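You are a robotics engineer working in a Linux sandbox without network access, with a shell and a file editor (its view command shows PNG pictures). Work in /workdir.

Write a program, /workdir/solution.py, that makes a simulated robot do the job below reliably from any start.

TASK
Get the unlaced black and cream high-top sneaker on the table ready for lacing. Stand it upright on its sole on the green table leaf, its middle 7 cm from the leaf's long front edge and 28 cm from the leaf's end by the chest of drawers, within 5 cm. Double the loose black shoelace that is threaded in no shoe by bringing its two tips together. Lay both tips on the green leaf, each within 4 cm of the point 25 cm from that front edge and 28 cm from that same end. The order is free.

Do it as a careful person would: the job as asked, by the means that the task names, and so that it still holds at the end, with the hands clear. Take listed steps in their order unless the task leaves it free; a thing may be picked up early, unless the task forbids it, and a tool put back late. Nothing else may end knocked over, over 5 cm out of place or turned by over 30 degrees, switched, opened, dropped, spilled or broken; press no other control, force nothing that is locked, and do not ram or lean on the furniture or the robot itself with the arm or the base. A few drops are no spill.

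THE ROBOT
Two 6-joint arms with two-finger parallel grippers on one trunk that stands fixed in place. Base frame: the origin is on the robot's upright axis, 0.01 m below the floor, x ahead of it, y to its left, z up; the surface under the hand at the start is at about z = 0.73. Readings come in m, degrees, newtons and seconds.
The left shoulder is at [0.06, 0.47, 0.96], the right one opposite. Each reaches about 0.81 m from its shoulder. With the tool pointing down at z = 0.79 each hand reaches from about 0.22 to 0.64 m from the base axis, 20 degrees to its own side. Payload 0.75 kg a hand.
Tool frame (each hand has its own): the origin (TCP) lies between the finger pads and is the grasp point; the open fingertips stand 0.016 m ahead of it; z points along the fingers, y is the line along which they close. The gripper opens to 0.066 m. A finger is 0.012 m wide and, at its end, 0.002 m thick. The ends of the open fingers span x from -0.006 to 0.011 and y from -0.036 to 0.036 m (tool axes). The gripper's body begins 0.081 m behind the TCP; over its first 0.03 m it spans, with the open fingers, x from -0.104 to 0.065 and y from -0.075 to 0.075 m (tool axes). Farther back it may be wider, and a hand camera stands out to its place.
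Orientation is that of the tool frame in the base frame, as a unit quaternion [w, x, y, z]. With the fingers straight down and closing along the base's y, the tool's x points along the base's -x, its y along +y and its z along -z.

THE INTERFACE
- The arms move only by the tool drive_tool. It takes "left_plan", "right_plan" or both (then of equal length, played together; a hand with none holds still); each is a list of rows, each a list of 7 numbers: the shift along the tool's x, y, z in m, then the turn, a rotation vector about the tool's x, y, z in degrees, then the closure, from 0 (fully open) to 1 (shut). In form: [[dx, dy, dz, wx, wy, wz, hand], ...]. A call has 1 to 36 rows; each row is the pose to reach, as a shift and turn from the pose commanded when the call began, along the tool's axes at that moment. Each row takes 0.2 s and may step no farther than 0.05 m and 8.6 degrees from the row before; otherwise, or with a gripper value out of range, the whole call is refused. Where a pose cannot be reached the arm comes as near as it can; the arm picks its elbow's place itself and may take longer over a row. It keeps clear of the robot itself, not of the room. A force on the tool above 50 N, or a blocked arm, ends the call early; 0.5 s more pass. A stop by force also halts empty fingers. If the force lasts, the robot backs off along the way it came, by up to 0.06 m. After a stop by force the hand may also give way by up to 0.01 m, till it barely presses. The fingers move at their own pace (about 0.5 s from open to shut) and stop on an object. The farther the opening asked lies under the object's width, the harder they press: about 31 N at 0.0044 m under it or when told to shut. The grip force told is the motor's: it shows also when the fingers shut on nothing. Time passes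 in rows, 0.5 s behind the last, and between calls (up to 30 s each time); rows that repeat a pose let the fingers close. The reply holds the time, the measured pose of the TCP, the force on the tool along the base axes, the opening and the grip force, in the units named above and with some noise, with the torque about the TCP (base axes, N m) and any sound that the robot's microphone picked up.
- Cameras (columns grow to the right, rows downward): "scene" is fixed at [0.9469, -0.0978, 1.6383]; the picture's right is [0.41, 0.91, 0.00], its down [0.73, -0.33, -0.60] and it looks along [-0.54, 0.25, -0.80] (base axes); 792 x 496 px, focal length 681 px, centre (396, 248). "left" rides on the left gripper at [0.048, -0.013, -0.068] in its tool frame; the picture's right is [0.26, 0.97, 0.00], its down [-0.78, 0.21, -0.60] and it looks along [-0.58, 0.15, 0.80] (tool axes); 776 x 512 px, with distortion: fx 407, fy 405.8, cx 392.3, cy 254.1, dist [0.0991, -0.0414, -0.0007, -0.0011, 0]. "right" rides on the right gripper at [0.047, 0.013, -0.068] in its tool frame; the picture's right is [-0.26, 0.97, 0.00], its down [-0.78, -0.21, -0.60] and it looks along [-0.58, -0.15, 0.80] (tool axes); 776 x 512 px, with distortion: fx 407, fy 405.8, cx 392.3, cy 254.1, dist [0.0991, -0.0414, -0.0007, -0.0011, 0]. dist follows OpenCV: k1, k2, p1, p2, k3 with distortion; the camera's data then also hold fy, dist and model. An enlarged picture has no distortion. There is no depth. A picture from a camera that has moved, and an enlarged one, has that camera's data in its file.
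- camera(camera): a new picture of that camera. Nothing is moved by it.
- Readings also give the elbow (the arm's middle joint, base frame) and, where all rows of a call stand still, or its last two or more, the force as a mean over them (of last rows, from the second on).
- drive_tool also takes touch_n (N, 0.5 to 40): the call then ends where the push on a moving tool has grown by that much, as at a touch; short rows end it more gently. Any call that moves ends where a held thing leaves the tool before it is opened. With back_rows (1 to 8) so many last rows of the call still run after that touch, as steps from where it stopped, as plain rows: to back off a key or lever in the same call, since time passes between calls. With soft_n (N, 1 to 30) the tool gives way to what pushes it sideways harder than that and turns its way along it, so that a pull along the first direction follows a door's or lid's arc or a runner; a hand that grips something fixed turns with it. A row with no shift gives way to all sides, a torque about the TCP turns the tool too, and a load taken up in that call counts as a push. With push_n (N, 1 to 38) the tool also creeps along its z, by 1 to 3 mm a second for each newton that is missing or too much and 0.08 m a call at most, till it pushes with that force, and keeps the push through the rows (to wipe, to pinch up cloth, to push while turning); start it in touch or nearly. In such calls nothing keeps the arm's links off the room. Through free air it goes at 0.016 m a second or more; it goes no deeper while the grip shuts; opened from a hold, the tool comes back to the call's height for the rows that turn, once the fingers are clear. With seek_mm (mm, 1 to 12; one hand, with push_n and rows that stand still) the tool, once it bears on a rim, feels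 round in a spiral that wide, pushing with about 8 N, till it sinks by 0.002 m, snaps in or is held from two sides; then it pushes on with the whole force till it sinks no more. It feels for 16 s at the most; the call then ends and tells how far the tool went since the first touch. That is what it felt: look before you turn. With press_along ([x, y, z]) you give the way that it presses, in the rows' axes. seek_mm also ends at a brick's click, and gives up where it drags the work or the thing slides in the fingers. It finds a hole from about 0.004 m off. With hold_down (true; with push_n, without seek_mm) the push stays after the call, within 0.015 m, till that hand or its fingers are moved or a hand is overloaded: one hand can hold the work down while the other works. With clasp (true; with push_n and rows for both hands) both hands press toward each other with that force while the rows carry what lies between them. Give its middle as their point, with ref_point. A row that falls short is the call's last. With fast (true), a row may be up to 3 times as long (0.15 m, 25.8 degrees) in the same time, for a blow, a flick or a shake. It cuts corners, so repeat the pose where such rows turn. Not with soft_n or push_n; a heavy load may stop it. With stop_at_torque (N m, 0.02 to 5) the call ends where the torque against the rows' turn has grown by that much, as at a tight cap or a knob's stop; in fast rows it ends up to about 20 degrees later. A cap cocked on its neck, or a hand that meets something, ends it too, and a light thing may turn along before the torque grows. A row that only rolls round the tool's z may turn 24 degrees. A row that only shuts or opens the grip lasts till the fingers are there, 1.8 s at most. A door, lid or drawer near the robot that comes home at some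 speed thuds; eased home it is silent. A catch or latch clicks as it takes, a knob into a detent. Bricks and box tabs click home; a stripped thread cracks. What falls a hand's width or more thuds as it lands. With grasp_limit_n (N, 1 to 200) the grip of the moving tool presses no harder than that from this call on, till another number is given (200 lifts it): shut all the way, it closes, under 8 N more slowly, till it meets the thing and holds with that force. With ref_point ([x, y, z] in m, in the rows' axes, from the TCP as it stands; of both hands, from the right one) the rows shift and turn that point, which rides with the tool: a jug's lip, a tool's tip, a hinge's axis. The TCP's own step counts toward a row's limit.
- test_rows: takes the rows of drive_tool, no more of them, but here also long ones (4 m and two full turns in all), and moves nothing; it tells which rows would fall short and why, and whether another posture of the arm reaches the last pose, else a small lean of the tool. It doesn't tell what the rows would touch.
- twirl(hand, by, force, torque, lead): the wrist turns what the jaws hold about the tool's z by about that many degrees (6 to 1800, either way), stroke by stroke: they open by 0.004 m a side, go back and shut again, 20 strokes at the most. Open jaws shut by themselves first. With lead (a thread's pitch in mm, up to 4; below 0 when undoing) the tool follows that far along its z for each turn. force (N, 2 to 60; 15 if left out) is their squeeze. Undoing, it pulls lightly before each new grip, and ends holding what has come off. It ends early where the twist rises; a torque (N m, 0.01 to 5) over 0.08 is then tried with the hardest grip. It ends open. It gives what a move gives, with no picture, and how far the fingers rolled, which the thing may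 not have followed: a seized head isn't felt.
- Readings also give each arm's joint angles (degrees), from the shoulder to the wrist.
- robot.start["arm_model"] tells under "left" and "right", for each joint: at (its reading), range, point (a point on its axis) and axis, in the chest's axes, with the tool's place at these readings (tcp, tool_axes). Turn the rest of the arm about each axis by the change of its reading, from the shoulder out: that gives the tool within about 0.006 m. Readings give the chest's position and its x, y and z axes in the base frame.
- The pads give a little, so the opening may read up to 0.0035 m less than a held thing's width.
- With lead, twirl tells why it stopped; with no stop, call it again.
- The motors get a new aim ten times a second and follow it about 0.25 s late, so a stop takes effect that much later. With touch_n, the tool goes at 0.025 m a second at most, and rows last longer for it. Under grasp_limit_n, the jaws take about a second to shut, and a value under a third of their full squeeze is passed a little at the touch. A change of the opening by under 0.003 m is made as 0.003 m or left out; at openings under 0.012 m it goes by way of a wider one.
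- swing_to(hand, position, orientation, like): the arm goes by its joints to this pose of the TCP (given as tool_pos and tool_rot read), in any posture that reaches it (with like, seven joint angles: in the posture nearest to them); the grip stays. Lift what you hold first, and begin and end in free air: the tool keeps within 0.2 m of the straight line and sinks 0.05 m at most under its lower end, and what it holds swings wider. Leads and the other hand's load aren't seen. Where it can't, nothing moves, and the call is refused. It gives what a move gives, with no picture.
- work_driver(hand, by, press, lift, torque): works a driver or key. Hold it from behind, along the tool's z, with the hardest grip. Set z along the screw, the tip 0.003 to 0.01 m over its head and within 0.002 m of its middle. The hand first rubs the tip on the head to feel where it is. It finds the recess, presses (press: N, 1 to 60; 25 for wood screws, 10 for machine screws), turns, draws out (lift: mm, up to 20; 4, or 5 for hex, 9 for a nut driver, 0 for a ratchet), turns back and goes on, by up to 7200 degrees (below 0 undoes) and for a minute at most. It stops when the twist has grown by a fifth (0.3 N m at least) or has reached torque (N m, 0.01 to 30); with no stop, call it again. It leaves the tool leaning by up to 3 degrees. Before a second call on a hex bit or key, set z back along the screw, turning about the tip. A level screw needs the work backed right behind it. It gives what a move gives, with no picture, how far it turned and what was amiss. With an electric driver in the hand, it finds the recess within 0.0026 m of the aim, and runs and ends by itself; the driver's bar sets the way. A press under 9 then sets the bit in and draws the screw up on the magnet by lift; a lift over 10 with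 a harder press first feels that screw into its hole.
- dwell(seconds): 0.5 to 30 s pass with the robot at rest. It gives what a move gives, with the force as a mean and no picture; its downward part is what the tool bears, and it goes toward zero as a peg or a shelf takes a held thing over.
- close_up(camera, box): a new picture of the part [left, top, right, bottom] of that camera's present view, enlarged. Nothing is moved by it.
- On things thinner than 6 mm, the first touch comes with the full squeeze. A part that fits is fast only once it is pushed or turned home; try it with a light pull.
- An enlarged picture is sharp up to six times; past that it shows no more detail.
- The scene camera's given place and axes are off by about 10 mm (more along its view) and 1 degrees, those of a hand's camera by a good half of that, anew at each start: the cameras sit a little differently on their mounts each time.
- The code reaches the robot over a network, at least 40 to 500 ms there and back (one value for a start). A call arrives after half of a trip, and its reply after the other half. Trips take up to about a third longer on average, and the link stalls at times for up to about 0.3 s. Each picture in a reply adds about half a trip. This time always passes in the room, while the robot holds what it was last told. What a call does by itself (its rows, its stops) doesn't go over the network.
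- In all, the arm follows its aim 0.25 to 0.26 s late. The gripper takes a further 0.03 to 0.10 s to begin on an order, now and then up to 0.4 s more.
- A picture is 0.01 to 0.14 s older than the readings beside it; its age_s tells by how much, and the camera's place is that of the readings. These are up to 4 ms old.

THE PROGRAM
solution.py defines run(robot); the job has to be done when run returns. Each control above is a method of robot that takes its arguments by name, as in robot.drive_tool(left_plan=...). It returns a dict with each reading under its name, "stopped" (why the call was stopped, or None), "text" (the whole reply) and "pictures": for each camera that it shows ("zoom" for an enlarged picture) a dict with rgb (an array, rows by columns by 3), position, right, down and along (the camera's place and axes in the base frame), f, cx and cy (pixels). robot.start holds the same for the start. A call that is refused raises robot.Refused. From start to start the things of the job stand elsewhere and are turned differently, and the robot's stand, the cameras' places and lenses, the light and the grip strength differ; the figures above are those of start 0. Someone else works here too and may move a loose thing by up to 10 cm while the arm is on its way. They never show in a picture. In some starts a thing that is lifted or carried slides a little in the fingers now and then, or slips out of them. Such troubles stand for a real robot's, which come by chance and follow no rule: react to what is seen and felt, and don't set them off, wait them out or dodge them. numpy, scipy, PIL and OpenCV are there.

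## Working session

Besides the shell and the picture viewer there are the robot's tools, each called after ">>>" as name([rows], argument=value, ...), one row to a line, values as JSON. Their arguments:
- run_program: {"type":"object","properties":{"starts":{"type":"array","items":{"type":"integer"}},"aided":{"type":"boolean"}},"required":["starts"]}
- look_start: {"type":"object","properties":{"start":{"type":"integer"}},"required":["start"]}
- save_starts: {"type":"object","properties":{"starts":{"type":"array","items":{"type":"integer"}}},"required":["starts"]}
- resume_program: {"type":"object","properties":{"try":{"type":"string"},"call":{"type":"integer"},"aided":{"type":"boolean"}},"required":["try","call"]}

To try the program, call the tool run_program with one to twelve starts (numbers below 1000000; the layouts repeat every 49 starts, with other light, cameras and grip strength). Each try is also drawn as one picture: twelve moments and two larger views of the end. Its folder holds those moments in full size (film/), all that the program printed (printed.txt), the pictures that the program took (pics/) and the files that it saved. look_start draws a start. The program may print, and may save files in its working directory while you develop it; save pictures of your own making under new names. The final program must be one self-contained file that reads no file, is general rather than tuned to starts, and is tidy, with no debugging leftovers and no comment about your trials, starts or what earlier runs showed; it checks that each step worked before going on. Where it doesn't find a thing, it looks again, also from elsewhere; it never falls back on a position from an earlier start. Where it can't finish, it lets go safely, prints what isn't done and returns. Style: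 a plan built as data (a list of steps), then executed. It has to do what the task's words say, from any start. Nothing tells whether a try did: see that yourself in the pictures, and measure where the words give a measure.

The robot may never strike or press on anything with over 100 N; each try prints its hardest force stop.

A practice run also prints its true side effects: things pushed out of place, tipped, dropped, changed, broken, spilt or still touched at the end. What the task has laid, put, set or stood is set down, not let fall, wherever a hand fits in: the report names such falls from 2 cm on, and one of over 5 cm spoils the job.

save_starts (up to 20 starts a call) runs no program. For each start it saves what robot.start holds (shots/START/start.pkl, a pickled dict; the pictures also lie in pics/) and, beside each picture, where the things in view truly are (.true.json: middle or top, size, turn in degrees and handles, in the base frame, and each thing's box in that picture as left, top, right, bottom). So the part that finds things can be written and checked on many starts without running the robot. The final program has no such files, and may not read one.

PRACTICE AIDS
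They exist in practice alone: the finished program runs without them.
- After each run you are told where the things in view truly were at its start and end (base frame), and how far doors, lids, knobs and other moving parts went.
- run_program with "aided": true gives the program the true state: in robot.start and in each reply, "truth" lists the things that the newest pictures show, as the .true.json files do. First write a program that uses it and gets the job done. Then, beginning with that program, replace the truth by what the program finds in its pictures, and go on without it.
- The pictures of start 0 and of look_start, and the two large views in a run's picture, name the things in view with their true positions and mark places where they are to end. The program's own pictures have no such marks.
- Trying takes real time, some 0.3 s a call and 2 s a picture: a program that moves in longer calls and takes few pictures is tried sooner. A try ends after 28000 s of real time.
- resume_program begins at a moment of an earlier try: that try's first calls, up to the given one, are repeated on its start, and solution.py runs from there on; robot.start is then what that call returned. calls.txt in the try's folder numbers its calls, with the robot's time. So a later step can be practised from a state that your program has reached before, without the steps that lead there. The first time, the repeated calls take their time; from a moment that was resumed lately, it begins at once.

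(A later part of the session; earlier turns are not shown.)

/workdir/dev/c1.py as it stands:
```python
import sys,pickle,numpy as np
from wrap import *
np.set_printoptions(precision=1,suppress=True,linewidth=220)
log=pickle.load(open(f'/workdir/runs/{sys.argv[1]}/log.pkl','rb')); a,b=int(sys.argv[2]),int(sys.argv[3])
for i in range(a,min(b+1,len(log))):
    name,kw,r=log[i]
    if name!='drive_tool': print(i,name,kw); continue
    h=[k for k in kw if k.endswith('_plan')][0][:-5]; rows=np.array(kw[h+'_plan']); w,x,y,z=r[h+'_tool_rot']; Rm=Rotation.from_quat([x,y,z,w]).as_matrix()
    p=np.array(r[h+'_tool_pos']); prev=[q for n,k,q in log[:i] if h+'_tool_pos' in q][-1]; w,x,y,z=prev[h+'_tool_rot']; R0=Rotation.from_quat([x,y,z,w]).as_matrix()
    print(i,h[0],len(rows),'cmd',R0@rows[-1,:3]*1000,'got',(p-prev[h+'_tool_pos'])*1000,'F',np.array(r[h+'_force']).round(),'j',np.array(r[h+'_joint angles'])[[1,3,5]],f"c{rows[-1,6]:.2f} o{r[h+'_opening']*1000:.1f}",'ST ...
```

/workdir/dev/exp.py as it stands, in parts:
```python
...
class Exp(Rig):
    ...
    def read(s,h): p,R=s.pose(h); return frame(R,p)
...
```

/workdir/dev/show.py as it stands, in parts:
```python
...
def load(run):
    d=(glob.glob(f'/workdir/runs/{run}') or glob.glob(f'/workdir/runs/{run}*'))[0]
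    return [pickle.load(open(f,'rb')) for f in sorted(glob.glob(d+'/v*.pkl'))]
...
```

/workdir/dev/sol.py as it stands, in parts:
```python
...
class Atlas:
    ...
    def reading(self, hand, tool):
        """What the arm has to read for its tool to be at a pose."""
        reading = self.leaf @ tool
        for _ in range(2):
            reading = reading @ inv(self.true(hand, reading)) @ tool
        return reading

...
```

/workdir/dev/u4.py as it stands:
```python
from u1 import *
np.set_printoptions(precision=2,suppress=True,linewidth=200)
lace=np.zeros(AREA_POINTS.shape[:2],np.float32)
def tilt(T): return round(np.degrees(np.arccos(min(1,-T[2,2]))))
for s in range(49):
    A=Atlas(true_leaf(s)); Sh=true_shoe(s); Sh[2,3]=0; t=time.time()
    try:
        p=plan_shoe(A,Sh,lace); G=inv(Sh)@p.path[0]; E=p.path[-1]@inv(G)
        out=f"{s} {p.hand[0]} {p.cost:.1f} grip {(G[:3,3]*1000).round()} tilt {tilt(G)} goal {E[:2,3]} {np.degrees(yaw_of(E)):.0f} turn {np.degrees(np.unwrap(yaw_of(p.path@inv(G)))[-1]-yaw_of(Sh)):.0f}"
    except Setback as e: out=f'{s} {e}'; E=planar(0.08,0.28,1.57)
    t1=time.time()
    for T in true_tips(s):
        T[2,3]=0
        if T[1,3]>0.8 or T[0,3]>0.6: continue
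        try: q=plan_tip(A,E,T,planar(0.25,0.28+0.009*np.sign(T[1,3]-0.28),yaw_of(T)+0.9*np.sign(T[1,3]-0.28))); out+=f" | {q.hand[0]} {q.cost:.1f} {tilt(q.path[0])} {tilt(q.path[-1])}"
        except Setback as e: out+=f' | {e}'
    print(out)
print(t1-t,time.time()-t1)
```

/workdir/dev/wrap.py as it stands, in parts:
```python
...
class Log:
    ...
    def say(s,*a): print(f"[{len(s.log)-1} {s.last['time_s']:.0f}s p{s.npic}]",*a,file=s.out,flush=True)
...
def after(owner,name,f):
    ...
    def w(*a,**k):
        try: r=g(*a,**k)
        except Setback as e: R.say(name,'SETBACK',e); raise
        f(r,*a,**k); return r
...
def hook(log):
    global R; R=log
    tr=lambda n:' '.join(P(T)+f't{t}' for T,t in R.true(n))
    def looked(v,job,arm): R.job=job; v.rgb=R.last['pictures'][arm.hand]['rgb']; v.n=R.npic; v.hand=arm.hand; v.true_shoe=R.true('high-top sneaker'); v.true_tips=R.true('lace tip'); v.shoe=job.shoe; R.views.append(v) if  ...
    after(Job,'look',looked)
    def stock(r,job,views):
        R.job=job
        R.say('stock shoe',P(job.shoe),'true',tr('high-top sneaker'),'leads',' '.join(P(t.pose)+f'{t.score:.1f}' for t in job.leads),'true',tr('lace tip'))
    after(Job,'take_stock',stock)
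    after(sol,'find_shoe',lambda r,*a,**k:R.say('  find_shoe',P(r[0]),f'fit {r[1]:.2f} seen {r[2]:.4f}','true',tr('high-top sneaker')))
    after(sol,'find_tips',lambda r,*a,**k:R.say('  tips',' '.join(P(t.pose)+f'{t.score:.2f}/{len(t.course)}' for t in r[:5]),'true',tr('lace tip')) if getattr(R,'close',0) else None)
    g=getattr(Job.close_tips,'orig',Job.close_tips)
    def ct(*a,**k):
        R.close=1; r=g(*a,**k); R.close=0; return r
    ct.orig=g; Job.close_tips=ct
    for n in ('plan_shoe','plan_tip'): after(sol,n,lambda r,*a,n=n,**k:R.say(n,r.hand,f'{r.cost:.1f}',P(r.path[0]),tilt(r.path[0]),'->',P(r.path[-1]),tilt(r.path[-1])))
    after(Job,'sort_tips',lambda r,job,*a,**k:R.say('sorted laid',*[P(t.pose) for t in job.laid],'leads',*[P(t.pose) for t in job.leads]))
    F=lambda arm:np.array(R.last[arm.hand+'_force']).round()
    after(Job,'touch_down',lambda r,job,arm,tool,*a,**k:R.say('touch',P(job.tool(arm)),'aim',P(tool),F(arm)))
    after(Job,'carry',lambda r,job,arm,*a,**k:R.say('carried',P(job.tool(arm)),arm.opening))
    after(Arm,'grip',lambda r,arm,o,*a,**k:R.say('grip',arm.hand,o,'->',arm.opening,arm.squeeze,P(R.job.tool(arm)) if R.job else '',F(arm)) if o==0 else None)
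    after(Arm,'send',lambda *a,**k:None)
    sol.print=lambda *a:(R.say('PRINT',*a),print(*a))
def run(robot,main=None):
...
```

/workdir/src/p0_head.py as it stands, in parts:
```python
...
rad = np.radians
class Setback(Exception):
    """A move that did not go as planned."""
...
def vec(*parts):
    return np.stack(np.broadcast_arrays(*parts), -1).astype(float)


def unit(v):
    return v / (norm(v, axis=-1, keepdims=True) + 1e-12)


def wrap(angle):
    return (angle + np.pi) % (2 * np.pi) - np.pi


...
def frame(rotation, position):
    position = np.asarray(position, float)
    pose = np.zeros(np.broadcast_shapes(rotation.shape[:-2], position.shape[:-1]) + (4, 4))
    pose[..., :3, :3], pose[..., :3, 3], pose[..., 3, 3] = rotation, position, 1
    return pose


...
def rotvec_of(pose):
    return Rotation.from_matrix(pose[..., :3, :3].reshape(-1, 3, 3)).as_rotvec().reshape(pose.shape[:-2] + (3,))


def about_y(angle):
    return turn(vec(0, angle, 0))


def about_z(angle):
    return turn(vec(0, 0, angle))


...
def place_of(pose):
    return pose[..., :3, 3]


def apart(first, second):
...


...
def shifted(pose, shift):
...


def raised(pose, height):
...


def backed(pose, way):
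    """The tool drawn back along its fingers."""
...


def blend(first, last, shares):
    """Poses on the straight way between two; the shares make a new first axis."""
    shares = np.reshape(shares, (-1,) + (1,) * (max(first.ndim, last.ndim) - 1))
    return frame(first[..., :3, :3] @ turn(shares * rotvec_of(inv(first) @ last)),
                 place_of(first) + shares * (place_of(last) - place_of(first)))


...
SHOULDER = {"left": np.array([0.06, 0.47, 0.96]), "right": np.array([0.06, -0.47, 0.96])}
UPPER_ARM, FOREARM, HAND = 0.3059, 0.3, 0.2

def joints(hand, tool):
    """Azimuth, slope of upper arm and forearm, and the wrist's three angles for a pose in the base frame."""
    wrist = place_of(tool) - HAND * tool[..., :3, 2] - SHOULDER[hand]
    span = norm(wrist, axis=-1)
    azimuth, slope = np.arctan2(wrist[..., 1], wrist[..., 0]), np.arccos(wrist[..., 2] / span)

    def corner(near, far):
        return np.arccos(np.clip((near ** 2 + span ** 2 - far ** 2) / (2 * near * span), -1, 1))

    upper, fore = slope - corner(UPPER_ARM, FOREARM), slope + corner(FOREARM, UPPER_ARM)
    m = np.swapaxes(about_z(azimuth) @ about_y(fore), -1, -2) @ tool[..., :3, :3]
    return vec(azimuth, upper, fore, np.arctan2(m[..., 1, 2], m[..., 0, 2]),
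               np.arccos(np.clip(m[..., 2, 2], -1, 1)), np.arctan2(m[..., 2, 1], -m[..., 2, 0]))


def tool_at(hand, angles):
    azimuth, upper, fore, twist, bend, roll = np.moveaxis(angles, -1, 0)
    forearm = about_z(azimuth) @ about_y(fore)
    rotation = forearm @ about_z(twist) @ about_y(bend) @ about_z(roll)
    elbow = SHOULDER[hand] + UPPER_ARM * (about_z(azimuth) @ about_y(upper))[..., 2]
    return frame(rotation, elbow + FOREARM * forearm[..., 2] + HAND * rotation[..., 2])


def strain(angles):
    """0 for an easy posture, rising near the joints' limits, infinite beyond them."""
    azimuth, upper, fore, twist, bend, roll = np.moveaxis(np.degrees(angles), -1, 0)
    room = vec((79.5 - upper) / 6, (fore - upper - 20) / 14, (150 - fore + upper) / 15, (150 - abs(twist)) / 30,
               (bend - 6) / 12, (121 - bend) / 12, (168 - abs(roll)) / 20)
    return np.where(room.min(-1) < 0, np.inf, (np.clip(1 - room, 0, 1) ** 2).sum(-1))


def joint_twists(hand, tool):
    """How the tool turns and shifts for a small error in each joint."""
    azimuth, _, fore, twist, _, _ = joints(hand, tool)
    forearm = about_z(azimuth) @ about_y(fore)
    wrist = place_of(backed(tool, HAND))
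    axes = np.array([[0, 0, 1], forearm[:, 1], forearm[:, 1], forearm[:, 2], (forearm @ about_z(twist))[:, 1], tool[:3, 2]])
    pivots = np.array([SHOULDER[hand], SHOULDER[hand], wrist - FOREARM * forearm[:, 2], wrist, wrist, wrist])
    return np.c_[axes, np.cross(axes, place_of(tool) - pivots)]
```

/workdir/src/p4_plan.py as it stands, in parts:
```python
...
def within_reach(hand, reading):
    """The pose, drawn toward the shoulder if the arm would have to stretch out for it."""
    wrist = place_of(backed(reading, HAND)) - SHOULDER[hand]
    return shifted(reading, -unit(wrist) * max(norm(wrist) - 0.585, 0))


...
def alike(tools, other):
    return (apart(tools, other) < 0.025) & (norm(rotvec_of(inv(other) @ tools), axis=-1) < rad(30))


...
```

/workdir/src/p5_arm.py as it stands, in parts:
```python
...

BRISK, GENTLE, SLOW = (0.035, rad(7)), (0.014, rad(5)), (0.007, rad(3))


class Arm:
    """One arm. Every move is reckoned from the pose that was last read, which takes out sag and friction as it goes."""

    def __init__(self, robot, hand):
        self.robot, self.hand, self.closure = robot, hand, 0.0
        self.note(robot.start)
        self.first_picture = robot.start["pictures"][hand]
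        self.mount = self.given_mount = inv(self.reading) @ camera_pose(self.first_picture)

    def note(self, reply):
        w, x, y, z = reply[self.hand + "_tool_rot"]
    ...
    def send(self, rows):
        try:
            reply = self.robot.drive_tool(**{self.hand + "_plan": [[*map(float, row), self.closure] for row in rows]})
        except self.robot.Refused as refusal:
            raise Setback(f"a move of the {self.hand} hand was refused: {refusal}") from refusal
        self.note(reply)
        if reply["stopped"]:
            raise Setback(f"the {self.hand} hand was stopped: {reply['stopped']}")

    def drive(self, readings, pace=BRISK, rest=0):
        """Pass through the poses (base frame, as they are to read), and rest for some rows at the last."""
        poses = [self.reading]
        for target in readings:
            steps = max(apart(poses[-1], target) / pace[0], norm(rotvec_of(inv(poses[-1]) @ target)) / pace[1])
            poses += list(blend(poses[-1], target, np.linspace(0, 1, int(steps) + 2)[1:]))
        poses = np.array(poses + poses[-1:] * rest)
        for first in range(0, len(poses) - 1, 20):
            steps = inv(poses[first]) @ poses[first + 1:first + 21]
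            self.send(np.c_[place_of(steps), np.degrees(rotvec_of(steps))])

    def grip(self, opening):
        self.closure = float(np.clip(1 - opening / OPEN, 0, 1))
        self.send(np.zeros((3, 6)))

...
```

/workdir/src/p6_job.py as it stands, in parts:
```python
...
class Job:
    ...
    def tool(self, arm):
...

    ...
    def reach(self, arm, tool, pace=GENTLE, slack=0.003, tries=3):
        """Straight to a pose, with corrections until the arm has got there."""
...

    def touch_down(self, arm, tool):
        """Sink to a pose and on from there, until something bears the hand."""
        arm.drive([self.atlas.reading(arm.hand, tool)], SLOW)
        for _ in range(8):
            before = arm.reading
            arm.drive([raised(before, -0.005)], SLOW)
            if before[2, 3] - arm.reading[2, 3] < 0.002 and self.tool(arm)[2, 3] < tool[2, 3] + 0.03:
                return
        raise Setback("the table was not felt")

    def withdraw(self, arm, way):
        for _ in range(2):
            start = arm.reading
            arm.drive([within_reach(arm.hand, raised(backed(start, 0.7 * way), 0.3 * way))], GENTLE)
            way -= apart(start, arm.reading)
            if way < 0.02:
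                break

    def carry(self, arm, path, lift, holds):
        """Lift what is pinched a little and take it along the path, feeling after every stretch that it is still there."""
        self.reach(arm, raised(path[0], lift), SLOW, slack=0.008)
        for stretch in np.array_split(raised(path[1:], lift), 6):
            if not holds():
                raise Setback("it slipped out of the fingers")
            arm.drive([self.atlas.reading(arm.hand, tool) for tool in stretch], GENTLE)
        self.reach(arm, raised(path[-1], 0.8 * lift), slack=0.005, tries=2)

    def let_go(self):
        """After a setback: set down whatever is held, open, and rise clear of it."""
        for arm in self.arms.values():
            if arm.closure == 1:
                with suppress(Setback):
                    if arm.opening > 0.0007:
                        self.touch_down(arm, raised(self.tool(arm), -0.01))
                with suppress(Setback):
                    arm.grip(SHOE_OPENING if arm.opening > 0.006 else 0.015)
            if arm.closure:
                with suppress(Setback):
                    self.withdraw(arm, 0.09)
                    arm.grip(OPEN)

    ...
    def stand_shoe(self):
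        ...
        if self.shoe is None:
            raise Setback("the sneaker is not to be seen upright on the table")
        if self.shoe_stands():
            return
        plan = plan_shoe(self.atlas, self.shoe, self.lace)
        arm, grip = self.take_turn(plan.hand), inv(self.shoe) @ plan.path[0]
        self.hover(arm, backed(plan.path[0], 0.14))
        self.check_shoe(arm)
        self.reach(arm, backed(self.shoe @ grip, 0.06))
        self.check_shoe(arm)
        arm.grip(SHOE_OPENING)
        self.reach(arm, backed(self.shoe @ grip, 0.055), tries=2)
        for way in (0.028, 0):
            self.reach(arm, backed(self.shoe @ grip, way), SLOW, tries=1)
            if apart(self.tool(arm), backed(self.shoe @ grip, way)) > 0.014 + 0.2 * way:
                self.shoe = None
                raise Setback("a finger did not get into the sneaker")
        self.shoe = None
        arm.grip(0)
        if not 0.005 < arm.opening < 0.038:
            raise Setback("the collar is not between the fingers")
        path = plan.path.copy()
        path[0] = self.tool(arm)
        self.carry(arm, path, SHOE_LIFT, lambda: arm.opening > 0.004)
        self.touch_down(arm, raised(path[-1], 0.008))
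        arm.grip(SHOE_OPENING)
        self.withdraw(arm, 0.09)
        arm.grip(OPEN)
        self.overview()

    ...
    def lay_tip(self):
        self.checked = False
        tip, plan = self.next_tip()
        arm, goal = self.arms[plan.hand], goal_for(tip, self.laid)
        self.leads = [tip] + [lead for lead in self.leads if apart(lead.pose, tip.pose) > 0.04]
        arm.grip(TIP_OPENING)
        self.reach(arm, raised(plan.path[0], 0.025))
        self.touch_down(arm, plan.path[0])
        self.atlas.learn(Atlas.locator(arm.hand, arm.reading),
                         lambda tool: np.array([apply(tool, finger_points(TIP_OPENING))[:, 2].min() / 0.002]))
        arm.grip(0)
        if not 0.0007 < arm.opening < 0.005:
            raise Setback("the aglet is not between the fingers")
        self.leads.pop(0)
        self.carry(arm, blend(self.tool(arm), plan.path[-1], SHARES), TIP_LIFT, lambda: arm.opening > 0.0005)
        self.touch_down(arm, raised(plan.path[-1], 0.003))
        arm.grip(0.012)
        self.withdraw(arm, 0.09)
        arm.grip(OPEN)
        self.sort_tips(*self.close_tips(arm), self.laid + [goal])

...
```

```bash
cd /workdir/src; python3 - <<'E'
def sub(f,a,b):
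    s=open(f).read(); assert s.count(a)==1,(f,a,s.count(a)); open(f,'w').write(s.replace(a,b))
f='p0_head.py'
sub(f,'''def blend(first, last, shares):''','''def angle_between(first, second):
    return norm(rotvec_of(inv(first) @ second), axis=-1)


def blend(first, last, shares):''')
sub(f,'''def joints(hand, tool):
    """Azimuth, slope of upper arm and forearm, and the wrist's three angles for a pose in the base frame."""
    wrist = place_of(tool) - HAND * tool[..., :3, 2] - SHOULDER[hand]
''','''def to_wrist(hand, tool):
    return place_of(backed(tool, HAND)) - SHOULDER[hand]


def joints(hand, tool):
    """Azimuth, slope of the upper arm, bend of the elbow and the wrist's three angles for a pose in the base frame."""
    wrist = to_wrist(hand, tool)
''')
sub(f,"    return vec(azimuth, upper, fore, np.arctan2","    return vec(azimuth, upper, fore - upper, np.arctan2")
sub(f,'''    azimuth, upper, fore, twist, bend, roll = np.moveaxis(angles, -1, 0)
    forearm = about_z(azimuth) @ about_y(fore)
    rotation = forearm @ about_z(twist) @ about_y(bend) @ about_z(roll)
    elbow = SHOULDER[hand] + UPPER_ARM * (about_z(azimuth) @ about_y(upper))[..., 2]
    return frame(rotation, elbow + FOREARM * forearm[..., 2] + HAND * rotation[..., 2])
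''','''    azimuth, upper, elbow, twist, bend, roll = np.moveaxis(angles, -1, 0)
    upper_arm = about_z(azimuth) @ about_y(upper)
    forearm = upper_arm @ about_y(elbow)
    rotation = forearm @ about_z(twist) @ about_y(bend) @ about_z(roll)
    return frame(rotation, SHOULDER[hand] + (UPPER_ARM * upper_arm + FOREARM * forearm + HAND * rotation)[..., 2])
''')
sub(f,'''    azimuth, upper, fore, twist, bend, roll = np.moveaxis(np.degrees(angles), -1, 0)
    room = vec((79.5 - upper) / 6, (fore - upper - 20) / 14, (150 - fore + upper) / 15,''','''    _, upper, elbow, twist, bend, roll = np.moveaxis(np.degrees(angles), -1, 0)
    room = vec((79.5 - upper) / 6, (elbow - 20) / 14, (150 - elbow) / 15,''')
sub(f,'''    azimuth, _, fore, twist, _, _ = joints(hand, tool)
    forearm = about_z(azimuth) @ about_y(fore)
''','''    azimuth, upper, elbow, twist, _, _ = joints(hand, tool)
    forearm = about_z(azimuth) @ about_y(upper + elbow)
''')
sub(f,'''def joint_twists(hand, tool):''','''def play(angles):
    """How far a joint's command has to run ahead before its friction gives way. The shoulder's grows with its load."""
    span = UPPER_ARM * np.sin(angles[1]) + FOREARM * np.sin(angles[1] + angles[2])
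    return rad([0.15, 0.2 + 3.4 * span ** 2, 0.45, 0, 0, 0])


def joint_twists(hand, tool):''')
f='p4_plan.py'
sub(f,"    wrist = place_of(backed(reading, HAND)) - SHOULDER[hand]\n","    wrist = to_wrist(hand, reading)\n")
sub(f,"(norm(rotvec_of(inv(other) @ tools), axis=-1) < rad(30))","(angle_between(other, tools) < rad(30))")

f='p5_arm.py'
sub(f,'''BRISK, GENTLE, SLOW = (0.035, rad(7)), (0.014, rad(5)), (0.007, rad(3))
''','''Pace = namedtuple("Pace", "shift turn joint")
BRISK, GENTLE, SLOW = Pace(0.035, rad(7), rad(7)), Pace(0.014, rad(5), rad(2.5)), Pace(0.007, rad(3), rad(1.5))
''')
sub(f,'''    """One arm. Every move is reckoned from the pose that was last read, which takes out sag and friction as it goes."""
''','''    """One arm. Every move is reckoned from the pose that was last read, which takes out the sag as it goes."""
''')
sub(f,"self.robot, self.hand, self.closure = robot, hand, 0.0\n","self.robot, self.hand, self.closure, self.lead = robot, hand, 0.0, np.zeros(6)\n")
sub(f,'''        if reply["stopped"]:
            raise''','''        if reply["stopped"]:
            self.lead = np.zeros(6)
            raise''')
s=open(f).read()
i=s.index('    def drive('); j=s.index('    def grip(')
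s=s[:i]+'''    def paced(self, targets, pace):
        """Poses through the targets, no farther apart than the pace allows."""
        poses = [targets[0]]
        for first, last in zip(targets, targets[1:]):
            swing = abs(joints(self.hand, last) - joints(self.hand, first))[:3].max()
            steps = max(apart(first, last) / pace.shift, angle_between(first, last) / pace.turn, swing / pace.joint)
            poses += list(blend(first, last, np.linspace(0, 1, int(steps) + 2)[1:]))
        return np.array(poses)

    def drive(self, readings, pace=BRISK, rest=0):
        """Pass through the poses (base frame, as they are to read), and rest for some rows at the last.
        A joint that turns round first gets its play taken up."""
        wanted = joints(self.hand, self.paced([self.reading, *readings], pace))
        aims = [wanted[0] + self.lead]
        for before, after in zip(wanted, wanted[1:]):
            lead = np.clip(self.lead + 4 * (after - before), -play(after), play(after))
            aims += [before + lead] * int(abs(lead - self.lead).max() > rad(0.6)) + [after + lead]
            self.lead = lead
        poses = self.paced(tool_at(self.hand, np.array(aims + aims[-1:] * rest)), Pace(0.045, rad(8), rad(9)))
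        for first in range(0, len(poses) - 1, 20):
            steps = inv(poses[first]) @ poses[first + 1:first + 21]
            self.send(np.c_[place_of(steps), np.degrees(rotvec_of(steps))])

'''+s[j:]
open(f,'w').write(s)

f='p6_job.py'
s=open(f).read()
i=s.index('    def touch_down('); j=s.index('    def withdraw(')
s=s[:i]+'''    def touch_down(self, arm, tool):
        """Sink step by step to a pose and on from there, until something bears the hand so that it stays behind."""
        aim, behind = self.atlas.reading(arm.hand, tool), 0
        while aim[2, 3] - arm.reading[2, 3] < 0.025:
            before, step = arm.reading[2, 3], np.clip(0.6 * (arm.reading[2, 3] - aim[2, 3]), 0.005, 0.012)
            arm.drive([raised(aim, before - step - aim[2, 3])], SLOW)
            sunk = before - arm.reading[2, 3]
            behind = behind + step - sunk if sunk < 0.6 * step else 0
            if behind > (0.007 if arm.reading[2, 3] - aim[2, 3] < 0.008 else 0.018):
                return
        raise Setback("the table was not felt")

'''+s[j:]
i=s.index('    def carry('); j=s.index('    def let_go(')
s=s[:i]+'''    def carry(self, arm, path, lift, holds):
        """Lift what is pinched a little and take it along the path, feeling after every stretch that it is still there.
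        The lift comes from the shoulder alone, which so takes up the load before the way begins."""
        outward = unit(to_wrist(arm.hand, arm.reading))
        top = shifted(arm.reading, lift * (np.array([0, 0, 1]) - outward[2] * outward))
        for _ in range(3):
            if top[2, 3] - arm.reading[2, 3] > 0.2 * lift:
                arm.drive([top], SLOW)
        for stretch in np.split(raised(path[1:], lift), [1, 2, 4, 6, 8, 10]):
            if not holds():
                raise Setback("it slipped out of the fingers")
            stretched = joints(arm.hand, arm.reading)[2] < rad(55)
            arm.drive([self.atlas.reading(arm.hand, tool) for tool in stretch], SLOW if stretched else GENTLE)

'''+s[j:]
s=s.replace("self.touch_down(arm, raised(self.tool(arm), -0.01))","self.touch_down(arm, raised(self.tool(arm), -0.03))")
s=s.replace("self.touch_down(arm, raised(path[-1], 0.008))","self.touch_down(arm, raised(path[-1], path[0, 2, 3] - path[-1, 2, 3]))")
s=s.replace("self.touch_down(arm, raised(plan.path[-1], 0.003))","self.touch_down(arm, plan.path[-1])")
s=s.replace('''        for way in (0.028, 0):
            self.reach(arm, backed(self.shoe @ grip, way), SLOW, tries=1)
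            if apart(self.tool(arm), backed(self.shoe @ grip, way)) > 0.014 + 0.2 * way:
''','''        for way in (0.035, 0.017, 0):
            self.reach(arm, backed(self.shoe @ grip, way), SLOW, slack=0.007, tries=2)
            if apart(self.tool(arm), backed(self.shoe @ grip, way)) > 0.012:
''')
s=s.replace("self.reach(arm, backed(self.shoe @ grip, 0.06))","self.reach(arm, backed(self.shoe @ grip, 0.07), slack=0.01)")
s=s.replace("self.reach(arm, backed(self.shoe @ grip, 0.055), tries=2)","self.reach(arm, backed(self.shoe @ grip, 0.05), slack=0.005, tries=2)")
open(f,'w').write(s)

sub('../dev/wrap.py',"    after(Arm,'send',lambda *a,**k:None)\n","""    def driven(r,arm,readings,pace=None,rest=0):
        print(f"{len(R.log)-1} {arm.hand[0]} err",((place_of(arm.reading)-place_of(readings[-1]))*1000).round(),'F',round(norm(F(arm))),'z',round(1000*R.job.tool(arm)[2,3]) if R.job else '','elb',round(np.degrees(joints(arm.hand,arm.reading)[2])),f'o{arm.opening*1000:.1f}',sys._getframe(2).f_code.co_name,file=R.moves,flush=True)
    R.moves=open('moves.txt','w'); after(Arm,'drive',driven)
""")
sub('../dev/wrap.py',"sol.print=lambda *a:(R.say('PRINT',*a),print(*a))","sol.print=lambda *a:(R.say('PRINT',str(a[0])[:110]),print(str(a[0])[:60]))")
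sub('../dev/wrap.py',"R.say(name,'SETBACK',e)","R.say(name,'SETBACK',str(e)[:70])")
E
cd ../dev; python3 build.py; python3 u4.py | egrep '^(1|28) '
```

```text
1 r 6.6 grip [-95.  31. 122.] tilt 36 goal [0.07 0.28] 90 turn -85 | l 0.4 0 18 | r 0.4 0 18
28 r 2.7 grip [-127.    5.  119.] tilt 19 goal [0.08 0.28] 90 turn -13 | l 0.0 0 0 | r 0.2 0 12
```

>>> run_program(starts=[1,28], aided=true)

```text
start 1: the program ran to its end; ended at 599 s after 252 calls; force stops 8, the hardest at 50 N; side effects: none; picture: runs/015_start1/film.png
truly, at the start (base frame, m): high-top sneaker middle [0.56, -0.091, 0.792], turned 172.0 degrees; table front leaf top [0.407, 0.32, 0.717], turned -93.0 degrees; lace tip middle [0.468, 0.153, 0.718], turned -178.0 degrees; lace tip middle [0.43, -0.234, 0.718], turned 157.0 degrees; left-foot high-top tongue middle [0.556, -0.091, 0.805], turned to -0.6 degrees (shut -14.0, open 5.0); shoelace middle [0.694, 0.045, 0.718]; brass wire brush middle [0.691, 0.308, 0.721], turned 5.0 degrees; brass wire brush middle [0.689, 0.326, 0.73], turned 8.0 degrees; steel wire brush middle [0.692, 0.342, 0.721], turned 7.0 degrees; scrubbing brush middle [0.69, 0.369, 0.734], turned 6.0 degrees
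truly, at the end (base frame, m): high-top sneaker middle [0.527, -0.074, 0.792], turned 171.0 degrees; table front leaf top [0.407, 0.32, 0.717], turned -93.0 degrees; lace tip middle [0.468, 0.153, 0.718], turned -178.0 degrees; lace tip middle [0.43, -0.234, 0.718], turned 156.0 degrees
truly, parts that move: left-foot high-top tongue turns from -14 (shut) to 5 (open) degrees: -0.6 at the start, -5.2 to 2.7 on the way, 0.4 at the end
stand the sneaker at its place: the right hand was stopped: 
stand the sneaker at its place: the right hand was stopped: 
stand the sneaker at its place: the right hand was stopped: 
stand the sneaker at its place: the right hand was stopped: 
stand the sneaker at its place: the right hand was stopped: 
stand the sneaker at its place: the right hand was stopped: 
stand the sneaker at its place: the right hand was stopped: 
stand the sneaker at its place: the right hand was stopped: 
Not done: stand the sneaker at its place; lay one lace tip a

start 28: the program ran to its end; ended at 837 s after 405 calls; force stops 4, the hardest at 50 N; side effects: black wax/cap was pushed out of place; picture: runs/015_start28/film.png
truly, at the start (base frame, m): high-top sneaker middle [0.561, -0.023, 0.796], turned 108.0 degrees; table front leaf top [0.294, 0.339, 0.72], turned -85.0 degrees; lace tip middle [0.406, 0.227, 0.722], turned -43.0 degrees; lace tip middle [0.497, -0.179, 0.722], turned 11.0 degrees; left-foot high-top tongue middle [0.559, -0.019, 0.809], turned to -0.6 degrees (shut -14.0, open 5.0); shoelace middle [0.63, 0.147, 0.729]; tin lid middle [0.729, -0.002, 0.726], turned -85.0 degrees; tin lid middle [0.766, -0.136, 0.735], turned -105.0 degrees; shoe wax tin middle [0.766, -0.136, 0.729], turned -105.0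 degrees
truly, at the end (base frame, m): high-top sneaker middle [0.253, -0.007, 0.797], turned 120.0 degrees; table front leaf top [0.294, 0.339, 0.72], turned -85.0 degrees; lace tip middle [0.429, 0.046, 0.722], turned -38.0 degrees; lace tip middle [0.4, 0.032, 0.722], turned 68.0 degrees
truly, parts that move: left-foot high-top tongue turns from -14 (shut) to 5 (open) degrees: -0.6 at the start, -3.5 to -0.6 on the way, -2.9 at the end
stand the sneaker at its place: the right hand was stopped: 
stand the sneaker at its place: the right hand was stopped: 
stand the sneaker at its place: the right hand was stopped: 
stand the sneaker at its place: the right hand was stopped: 
stand the sneaker at its place: a finger did not get into th
stand the sneaker at its place: a finger did not get into th
stand the sneaker at its place: the right hand was stopped: 
Not done: stand the sneaker at its place; see that everythin
```

```bash
cd /workdir; sed -n 5,24p runs/015_start1/moves.txt; cd dev; python3 c1.py 015_start1 26 36; echo; sed -n 5,26p ../runs/015_start28/moves.txt; python3 c1.py 015_start28 26 36; grep -h 'grip\|SETBACK' ../runs/015_start1/diag.txt | cut -c1-120 | head -24
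```

```text
8 l err [1. 1. 5.] F 17 z  elb 68 o66.1 travel
10 l err [ 1.  0. -4.] F 13 z  elb 100 o66.1 travel
11 r err [-1.  2.  2.] F 16 z  elb 70 o66.1 travel
13 r err [ 2. -1. -1.] F 19 z  elb 68 o66.1 travel
17 r err [ 2.  3. -6.] F 29 z 236 elb 45 o66.1 travel
19 r err [-1. -1. -2.] F 31 z 180 elb 35 o66.1 reach
22 r err [-0. -1. -1.] F 34 z 163 elb 30 o50.0 reach
23 r err [-0.  1. -0.] F 34 z 151 elb 27 o50.0 reach
24 r err [-0. -1. -0.] F 35 z 135 elb 23 o50.0 reach
25 r err [ 1.  2. -1.] F 36 z 120 elb 14 o50.0 reach
27 r err [ -2.  -6. -35.] F 34 z 120 elb 13 o14.4 carry
29 r err [-0.  0. 12.] F 29 z 120 elb 15 o14.0 touch_down
30 r err [ 1.  3. 11.] F 29 z 119 elb 15 o14.8 touch_down
32 r err [-3.  4. -3.] F 37 z 175 elb 30 o49.9 withdraw
36 r err [-3. -0.  1.] F 21 z 456 elb 71 o65.9 travel
38 r err [-1. -3.  4.] F 19 z 460 elb 69 o65.9 travel
40 r err [ 1.  3. -5.] F 14 z 430 elb 100 o65.9 travel
41 l err [ 0. -2. -0.] F 16 z 453 elb 70 o66.1 travel
43 l err [ 1. -1. -3.] F 18 z 450 elb 69 o66.1 travel
45 l err [ 2.  2. -1.] F 12 z 433 elb 99 o66.1 travel
26 r 3 cmd [0. 0. 0.] got [ 0.4 -2.3  0.1] F [-31. -21.   2.] j [67.1 25.3 64.3] c1.00 o16.0 
27 r 6 cmd [ 0.8  0.5 68.2] got [-4.4 -7.3  0. ] F [ 23.  14. -20.] j [67.1 24.5 67.4] c1.00 o14.4 
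28 r 7 cmd [ 0.3  8.8 34.8] got [-4.7  3.7  0.1] F [-4. -1.  1.] j [66.8 25.2 67.6] c1.00 o14.2 STOP
29 r 4 cmd [ -4.3  -3.1 -31.4] got [-0.4  0.3 -0.4] F [15. 14. 21.] j [66.4 26.  67.1] c1.00 o14.0 
30 r 2 cmd [  1.3  -1.9 -12. ] got [ 1.1  2.2 -0.9] F [ 4. 10. 27.] j [66.7 25.6 66.7] c1.00 o14.8 
31 r 3 cmd [0. 0. 0.] got [  2.6  -7.6 -23.7] F [-11.  -8.   6.] j [68.4 26.5 64.9] c0.24 o50.0 
32 r 8 cmd [-31.1   3.6 113.3] got [-33.6   3.8  79.9] F [30. 21. -1.] j [53.1 41.2 66.1] c0.24 o49.9 
33 r 3 cmd [0. 0. 0.] got [-0.3 -0.1  0.2] F [30. 22. -1.] j [53.  41.3 66.1] c0.00 o65.9 
34 r 20 cmd [-81.9   9.  162.7] got [-83.1   9.2 165.6] F [22. 17.  8.] j [28.9 53.8 72.3] c0.00 o65.9 
35 r 20 cmd [-94.5   8.9  70.9] got [-96.3   9.1  74.8] F [16. 17. 10.] j [ 9.8 70.1 68. ] c0.00 o65.9 
36 r 18 cmd [-74.8 -10.5  36.2] got [-75.2 -11.9  40. ] F [12. 14. 11.] j [-4.6 82.2 64.5] c0.00 o65.9 

8 l err [-1.  2.  5.] F 20 z  elb 68 o66.0 travel
10 l err [ 2.  0. -3.] F 14 z  elb 99 o66.0 travel
11 r err [-1. -2.  3.] F 16 z  elb 71 o66.0 travel
13 r err [2. 3. 1.] F 4 z  elb 68 o66.0 travel
17 r err [ 1.  1. -8.] F 31 z 243 elb 30 o66.0 travel
19 r err [-2. -2. -1.] F 29 z 185 elb 26 o66.0 reach
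22 r err [-3. -2. -6.] F 14 z 161 elb 29 o50.0 reach
23 r err [ 0. -0. -5.] F 7 z 162 elb 29 o50.0 reach
24 r err [1. 1. 9.] F 29 z 162 elb 28 o50.0 reach
25 r err [-1. -1. -1.] F 6 z 151 elb 29 o50.0 reach
26 r err [1. 1. 1.] F 29 z 137 elb 26 o50.0 reach
27 r err [3. 1. 1.] F 16 z 120 elb 26 o49.9 reach
29 r err [ -3.  -3. -22.] F 19 z 133 elb 25 o25.3 carry
31 r err [ 1. -1. 13.] F 20 z 137 elb 25 o20.6 touch_down
32 r err [ 2. -0. 12.] F 35 z 137 elb 25 o20.6 touch_down
34 r err [ -2.   3. -12.] F 32 z 190 elb 32 o49.6 withdraw
39 r err [-4. -1. -1.] F 19 z 447 elb 72 o65.6 travel
41 r err [ 0. -2.  7.] F 14 z 454 elb 68 o65.6 travel
43 r err [ 2. -0. -3.] F 13 z 424 elb 99 o65.6 travel
44 l err [ 1. -1. -1.] F 18 z 450 elb 70 o66.0 travel
46 l err [-1. -1.  0.] F 20 z 452 elb 68 o66.0 travel
48 l err [ 3.  3. -4.] F 14 z 428 elb 99 o66.0 travel
26 r 4 cmd [  9.2   1.4 -10.5] got [  7.2   0.1 -14.7] F [-24. -16.   1.] j [57.5 37.  72.2] c0.24 o50.0 
27 r 3 cmd [  4.6  -1.8 -17.4] got [  7.6  -0.9 -16.5] F [12.  8.  6.] j [59.4 36.6 69.9] c0.24 o49.9 
28 r 3 cmd [0. 0. 0.] got [-0.9 -0.2 -0.3] F [3. 2. 6.] j [59.4 36.5 70.1] c1.00 o31.0 
29 r 6 cmd [-0.5 -0.3 64.7] got [-6.2 -5.5 12.8] F [  8.   6. -16.] j [58.3 36.  73.8] c1.00 o25.3 
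30 r 4 cmd [ 2.4  3.9 21.7] got [0.8 0.6 3.9] F [-19. -14.  -2.] j [58.2 35.4 74.3] c1.00 o26.9 STOP
31 r 3 cmd [ -3.7  -2.8 -29.6] got [ 1.4 -0.8  0.6] F [-0. -1. 20.] j [57.9 36.1 73.4] c1.00 o20.6 
32 r 2 cmd [ -2.1   2.1 -12. ] got [ 1.   0.5 -0.1] F [15. 10. 30.] j [57.7 36.5 72.7] c1.00 o20.6 
33 r 3 cmd [0. 0. 0.] got [ -1.   -2.3 -19.3] F [-17. -14.  10.] j [59.5 36.4 72.4] c0.24 o49.0 
34 r 8 cmd [-25.5  -3.2 112.3] got [-28.3  -0.8  72.4] F [26. 18. -0.] j [48.8 43.2 77. ] c0.24 o49.6 
35 r 3 cmd [0. 0. 0.] got [-2.  -1.2  0.9] F [-4. -4. -7.] j [48.7 43.  77.8] c0.00 o65.6 
36 r 20 cmd [-62.5   9.6 136.5] got [-63.2   9.2 138.5] F [17. 15.  5.] j [28.3 53.8 79.6] c0.00 o65.6 
[26 60s p6] grip right 0 -> 0.016 33.5 (417,164,120|-4) [-31. -21.   2.]
[28 64s p6] drive SETBACK the right hand was stopped: stopped in row 4 (right hand): the force o
[28 64s p6] carry SETBACK the right hand was stopped: stopped in row 4 (right hand): the force o
[57 134s p12] grip right 0 -> 0.0173 32.3 (415,171,120|4) [-32. -22.   0.]
[58 136s p12] drive SETBACK the right hand was stopped: stopped in row 6 (right hand): the force o
[58 136s p12] carry SETBACK the right hand was stopped: stopped in row 6 (right hand): the force o
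[87 206s p18] grip right 0 -> 0.0185 33.4 (413,176,121|6) [14. 10.  7.]
[88 208s p18] drive SETBACK the right hand was stopped: stopped in row 6 (right hand): the force o
[88 208s p18] carry SETBACK the right hand was stopped: stopped in row 6 (right hand): the force o
[117 278s p24] grip right 0 -> 0.0187 33.2 (412,179,119|6) [-4. -2.  2.]
[118 280s p24] drive SETBACK the right hand was stopped: stopped in row 6 (right hand): the force o
[118 280s p24] carry SETBACK the right hand was stopped: stopped in row 6 (right hand): the force o
[147 350s p30] grip right 0 -> 0.0185 32.5 (407,178,121|7) [-33. -22.   1.]
[149 354s p30] drive SETBACK the right hand was stopped: stopped in row 4 (right hand): the force o
[149 354s p30] carry SETBACK the right hand was stopped: stopped in row 4 (right hand): the force o
[178 424s p36] grip right 0 -> 0.0189 33.0 (403,180,120|7) [-34. -23.   1.]
[179 426s p36] drive SETBACK the right hand was stopped: stopped in row 6 (right hand): the force o
[179 426s p36] carry SETBACK the right hand was stopped: stopped in row 6 (right hand): the force o
[208 496s p42] grip right 0 -> 0.0187 32.9 (402,180,122|7) [-32. -22.   2.]
[210 499s p42] drive SETBACK the right hand was stopped: stopped in row 3 (right hand): the force o
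[210 499s p42] carry SETBACK the right hand was stopped: stopped in row 3 (right hand): the force o
[239 569s p48] grip right 0 -> 0.0178 33.1 (396,173,122|11) [-32. -23.   1.]
[242 576s p48] drive SETBACK the right hand was stopped: stopped in row 6 (right hand): the force o
[242 576s p48] carry SETBACK the right hand was stopped: stopped in row 6 (right hand): the force o
```

```bash
cd /workdir/dev; cat > e1.py <<'E'
import sys; sys.path.insert(0,'/workdir/dev')
from sol import *
np.set_printoptions(precision=1,suppress=True,linewidth=200)
class J:
    def __init__(s,robot,h,lag=(0.7,-0.5)):
        s.r=robot; s.h=h; s.out=open('exp.txt','w'); s.T0=s.pose(robot.start); s.q=joints(h,s.T0)+rad([0,lag[0],lag[1],0,0,0]); s.R=s.T0[:3,:3]; s.c=1.0
    def pose(s,r):
        w,x,y,z=r[s.h+'_tool_rot']; return frame(Rotation.from_quat([x,y,z,w]).as_matrix(),r[s.h+'_tool_pos'])
    def P(s,q): return frame(s.R,place_of(backed(tool_at(s.h,q),HAND))+HAND*s.R[:,2])
    def move(s,*segs,**kw):
        qs=[s.q]
        for ds,de,n in segs:
            b=qs[-1]; qs+=[b+rad([0,ds,de,0,0,0])*(k+1)/n for k in range(n)]
        steps=inv(s.P(s.q))@np.array([s.P(q) for q in qs[1:]])
        r=s.r.drive_tool(**{s.h+'_plan':[[*map(float,row),s.c] for row in np.c_[place_of(steps),np.degrees(rotvec_of(steps))]]},**kw)
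        T=s.pose(r); q=joints(s.h,T); s.q=q if r['stopped'] else qs[-1]; F=np.array(r[s.h+'_force']); o=unit(to_wrist(s.h,T)*[1,1,0])
        print(segs,'q',np.degrees(q[1:3]),'lag',np.degrees(s.q-q)[1:3],f"dz {1000*(T[2,3]-s.T0[2,3]):.0f} dr {1000*(place_of(T)-place_of(s.T0))@o:.0f} Fr {F@o:.0f} Fz {F[2]:.0f} tilt {np.degrees(angle_between(T,s.T0)):.1f} o {r[s.h+'_opening']*1000:.1f}",(r['stopped'] or '')[:18],file=s.out,flush=True)
        return r
E
cat > ../solution.py <<'E'
import sys; sys.path.insert(0,'/workdir/dev')
from e1 import *
def run(robot):
    j=J(robot,'right')
    for _ in range(7): j.move((-1,-0.2,3))
    for _ in range(6): j.move((-0.25,0.75,2))
    for _ in range(4): j.move((-1,2,4))
    for _ in range(3): j.move((-2,4,4))
    for _ in range(2): j.move((-4,8,4))
    for _ in range(6): j.move((1,0,3))
E
echo ok
```

```text
ok
```

>>> resume_program(try="015_start28", call=28)

```text
start 28: the program ran to its end; ended at 105 s after 28 calls; force stops 1, the hardest at 50 N; side effects: hightop is still touched; picture: runs/016_start28/film.png
truly, at the start (base frame, m): high-top sneaker middle [0.561, -0.023, 0.796], turned 108.0 degrees; table front leaf top [0.294, 0.339, 0.72], turned -85.0 degrees; lace tip middle [0.406, 0.227, 0.722], turned -43.0 degrees; lace tip middle [0.497, -0.179, 0.722], turned 11.0 degrees; left-foot high-top tongue middle [0.559, -0.019, 0.809], turned to -0.6 degrees (shut -14.0, open 5.0); shoelace middle [0.63, 0.147, 0.729]; tin lid middle [0.729, -0.002, 0.726], turned -85.0 degrees; tin lid middle [0.766, -0.136, 0.735], turned -105.0 degrees; shoe wax tin middle [0.766, -0.136, 0.729], turned -105.0 degrees
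truly, at the end (base frame, m): high-top sneaker middle [0.519, -0.063, 0.811], turned 99.0 degrees; table front leaf top [0.294, 0.339, 0.72], turned -85.0 degrees; lace tip middle [0.406, 0.227, 0.722], turned -43.0 degrees; lace tip middle [0.494, -0.185, 0.722], turned 6.0 degrees; left-foot high-top tongue middle [0.515, -0.061, 0.823], turned to -1.3 degrees (shut -14.0, open 5.0); tin lid middle [0.766, -0.136, 0.735], turned -105.0 degrees; shoe wax tin middle [0.766, -0.136, 0.729], turned -105.0 degrees; tin lid middle [0.729, -0.002, 0.726], turned -85.0 degrees; shoe wax tin middle [0.725, 0.081, 0.729], turned -75.0 degrees; shoelace middle [0.622, 0.146, 0.732]; brush pot middle [0.873, -0.04, 0.767], turned -85.0 degrees
truly, parts that move: left-foot high-top tongue turns from -14 (shut) to 5 (open) degrees: -0.6 at the start, -1.3 to -0.6 on the way, -1.3 at the end
```

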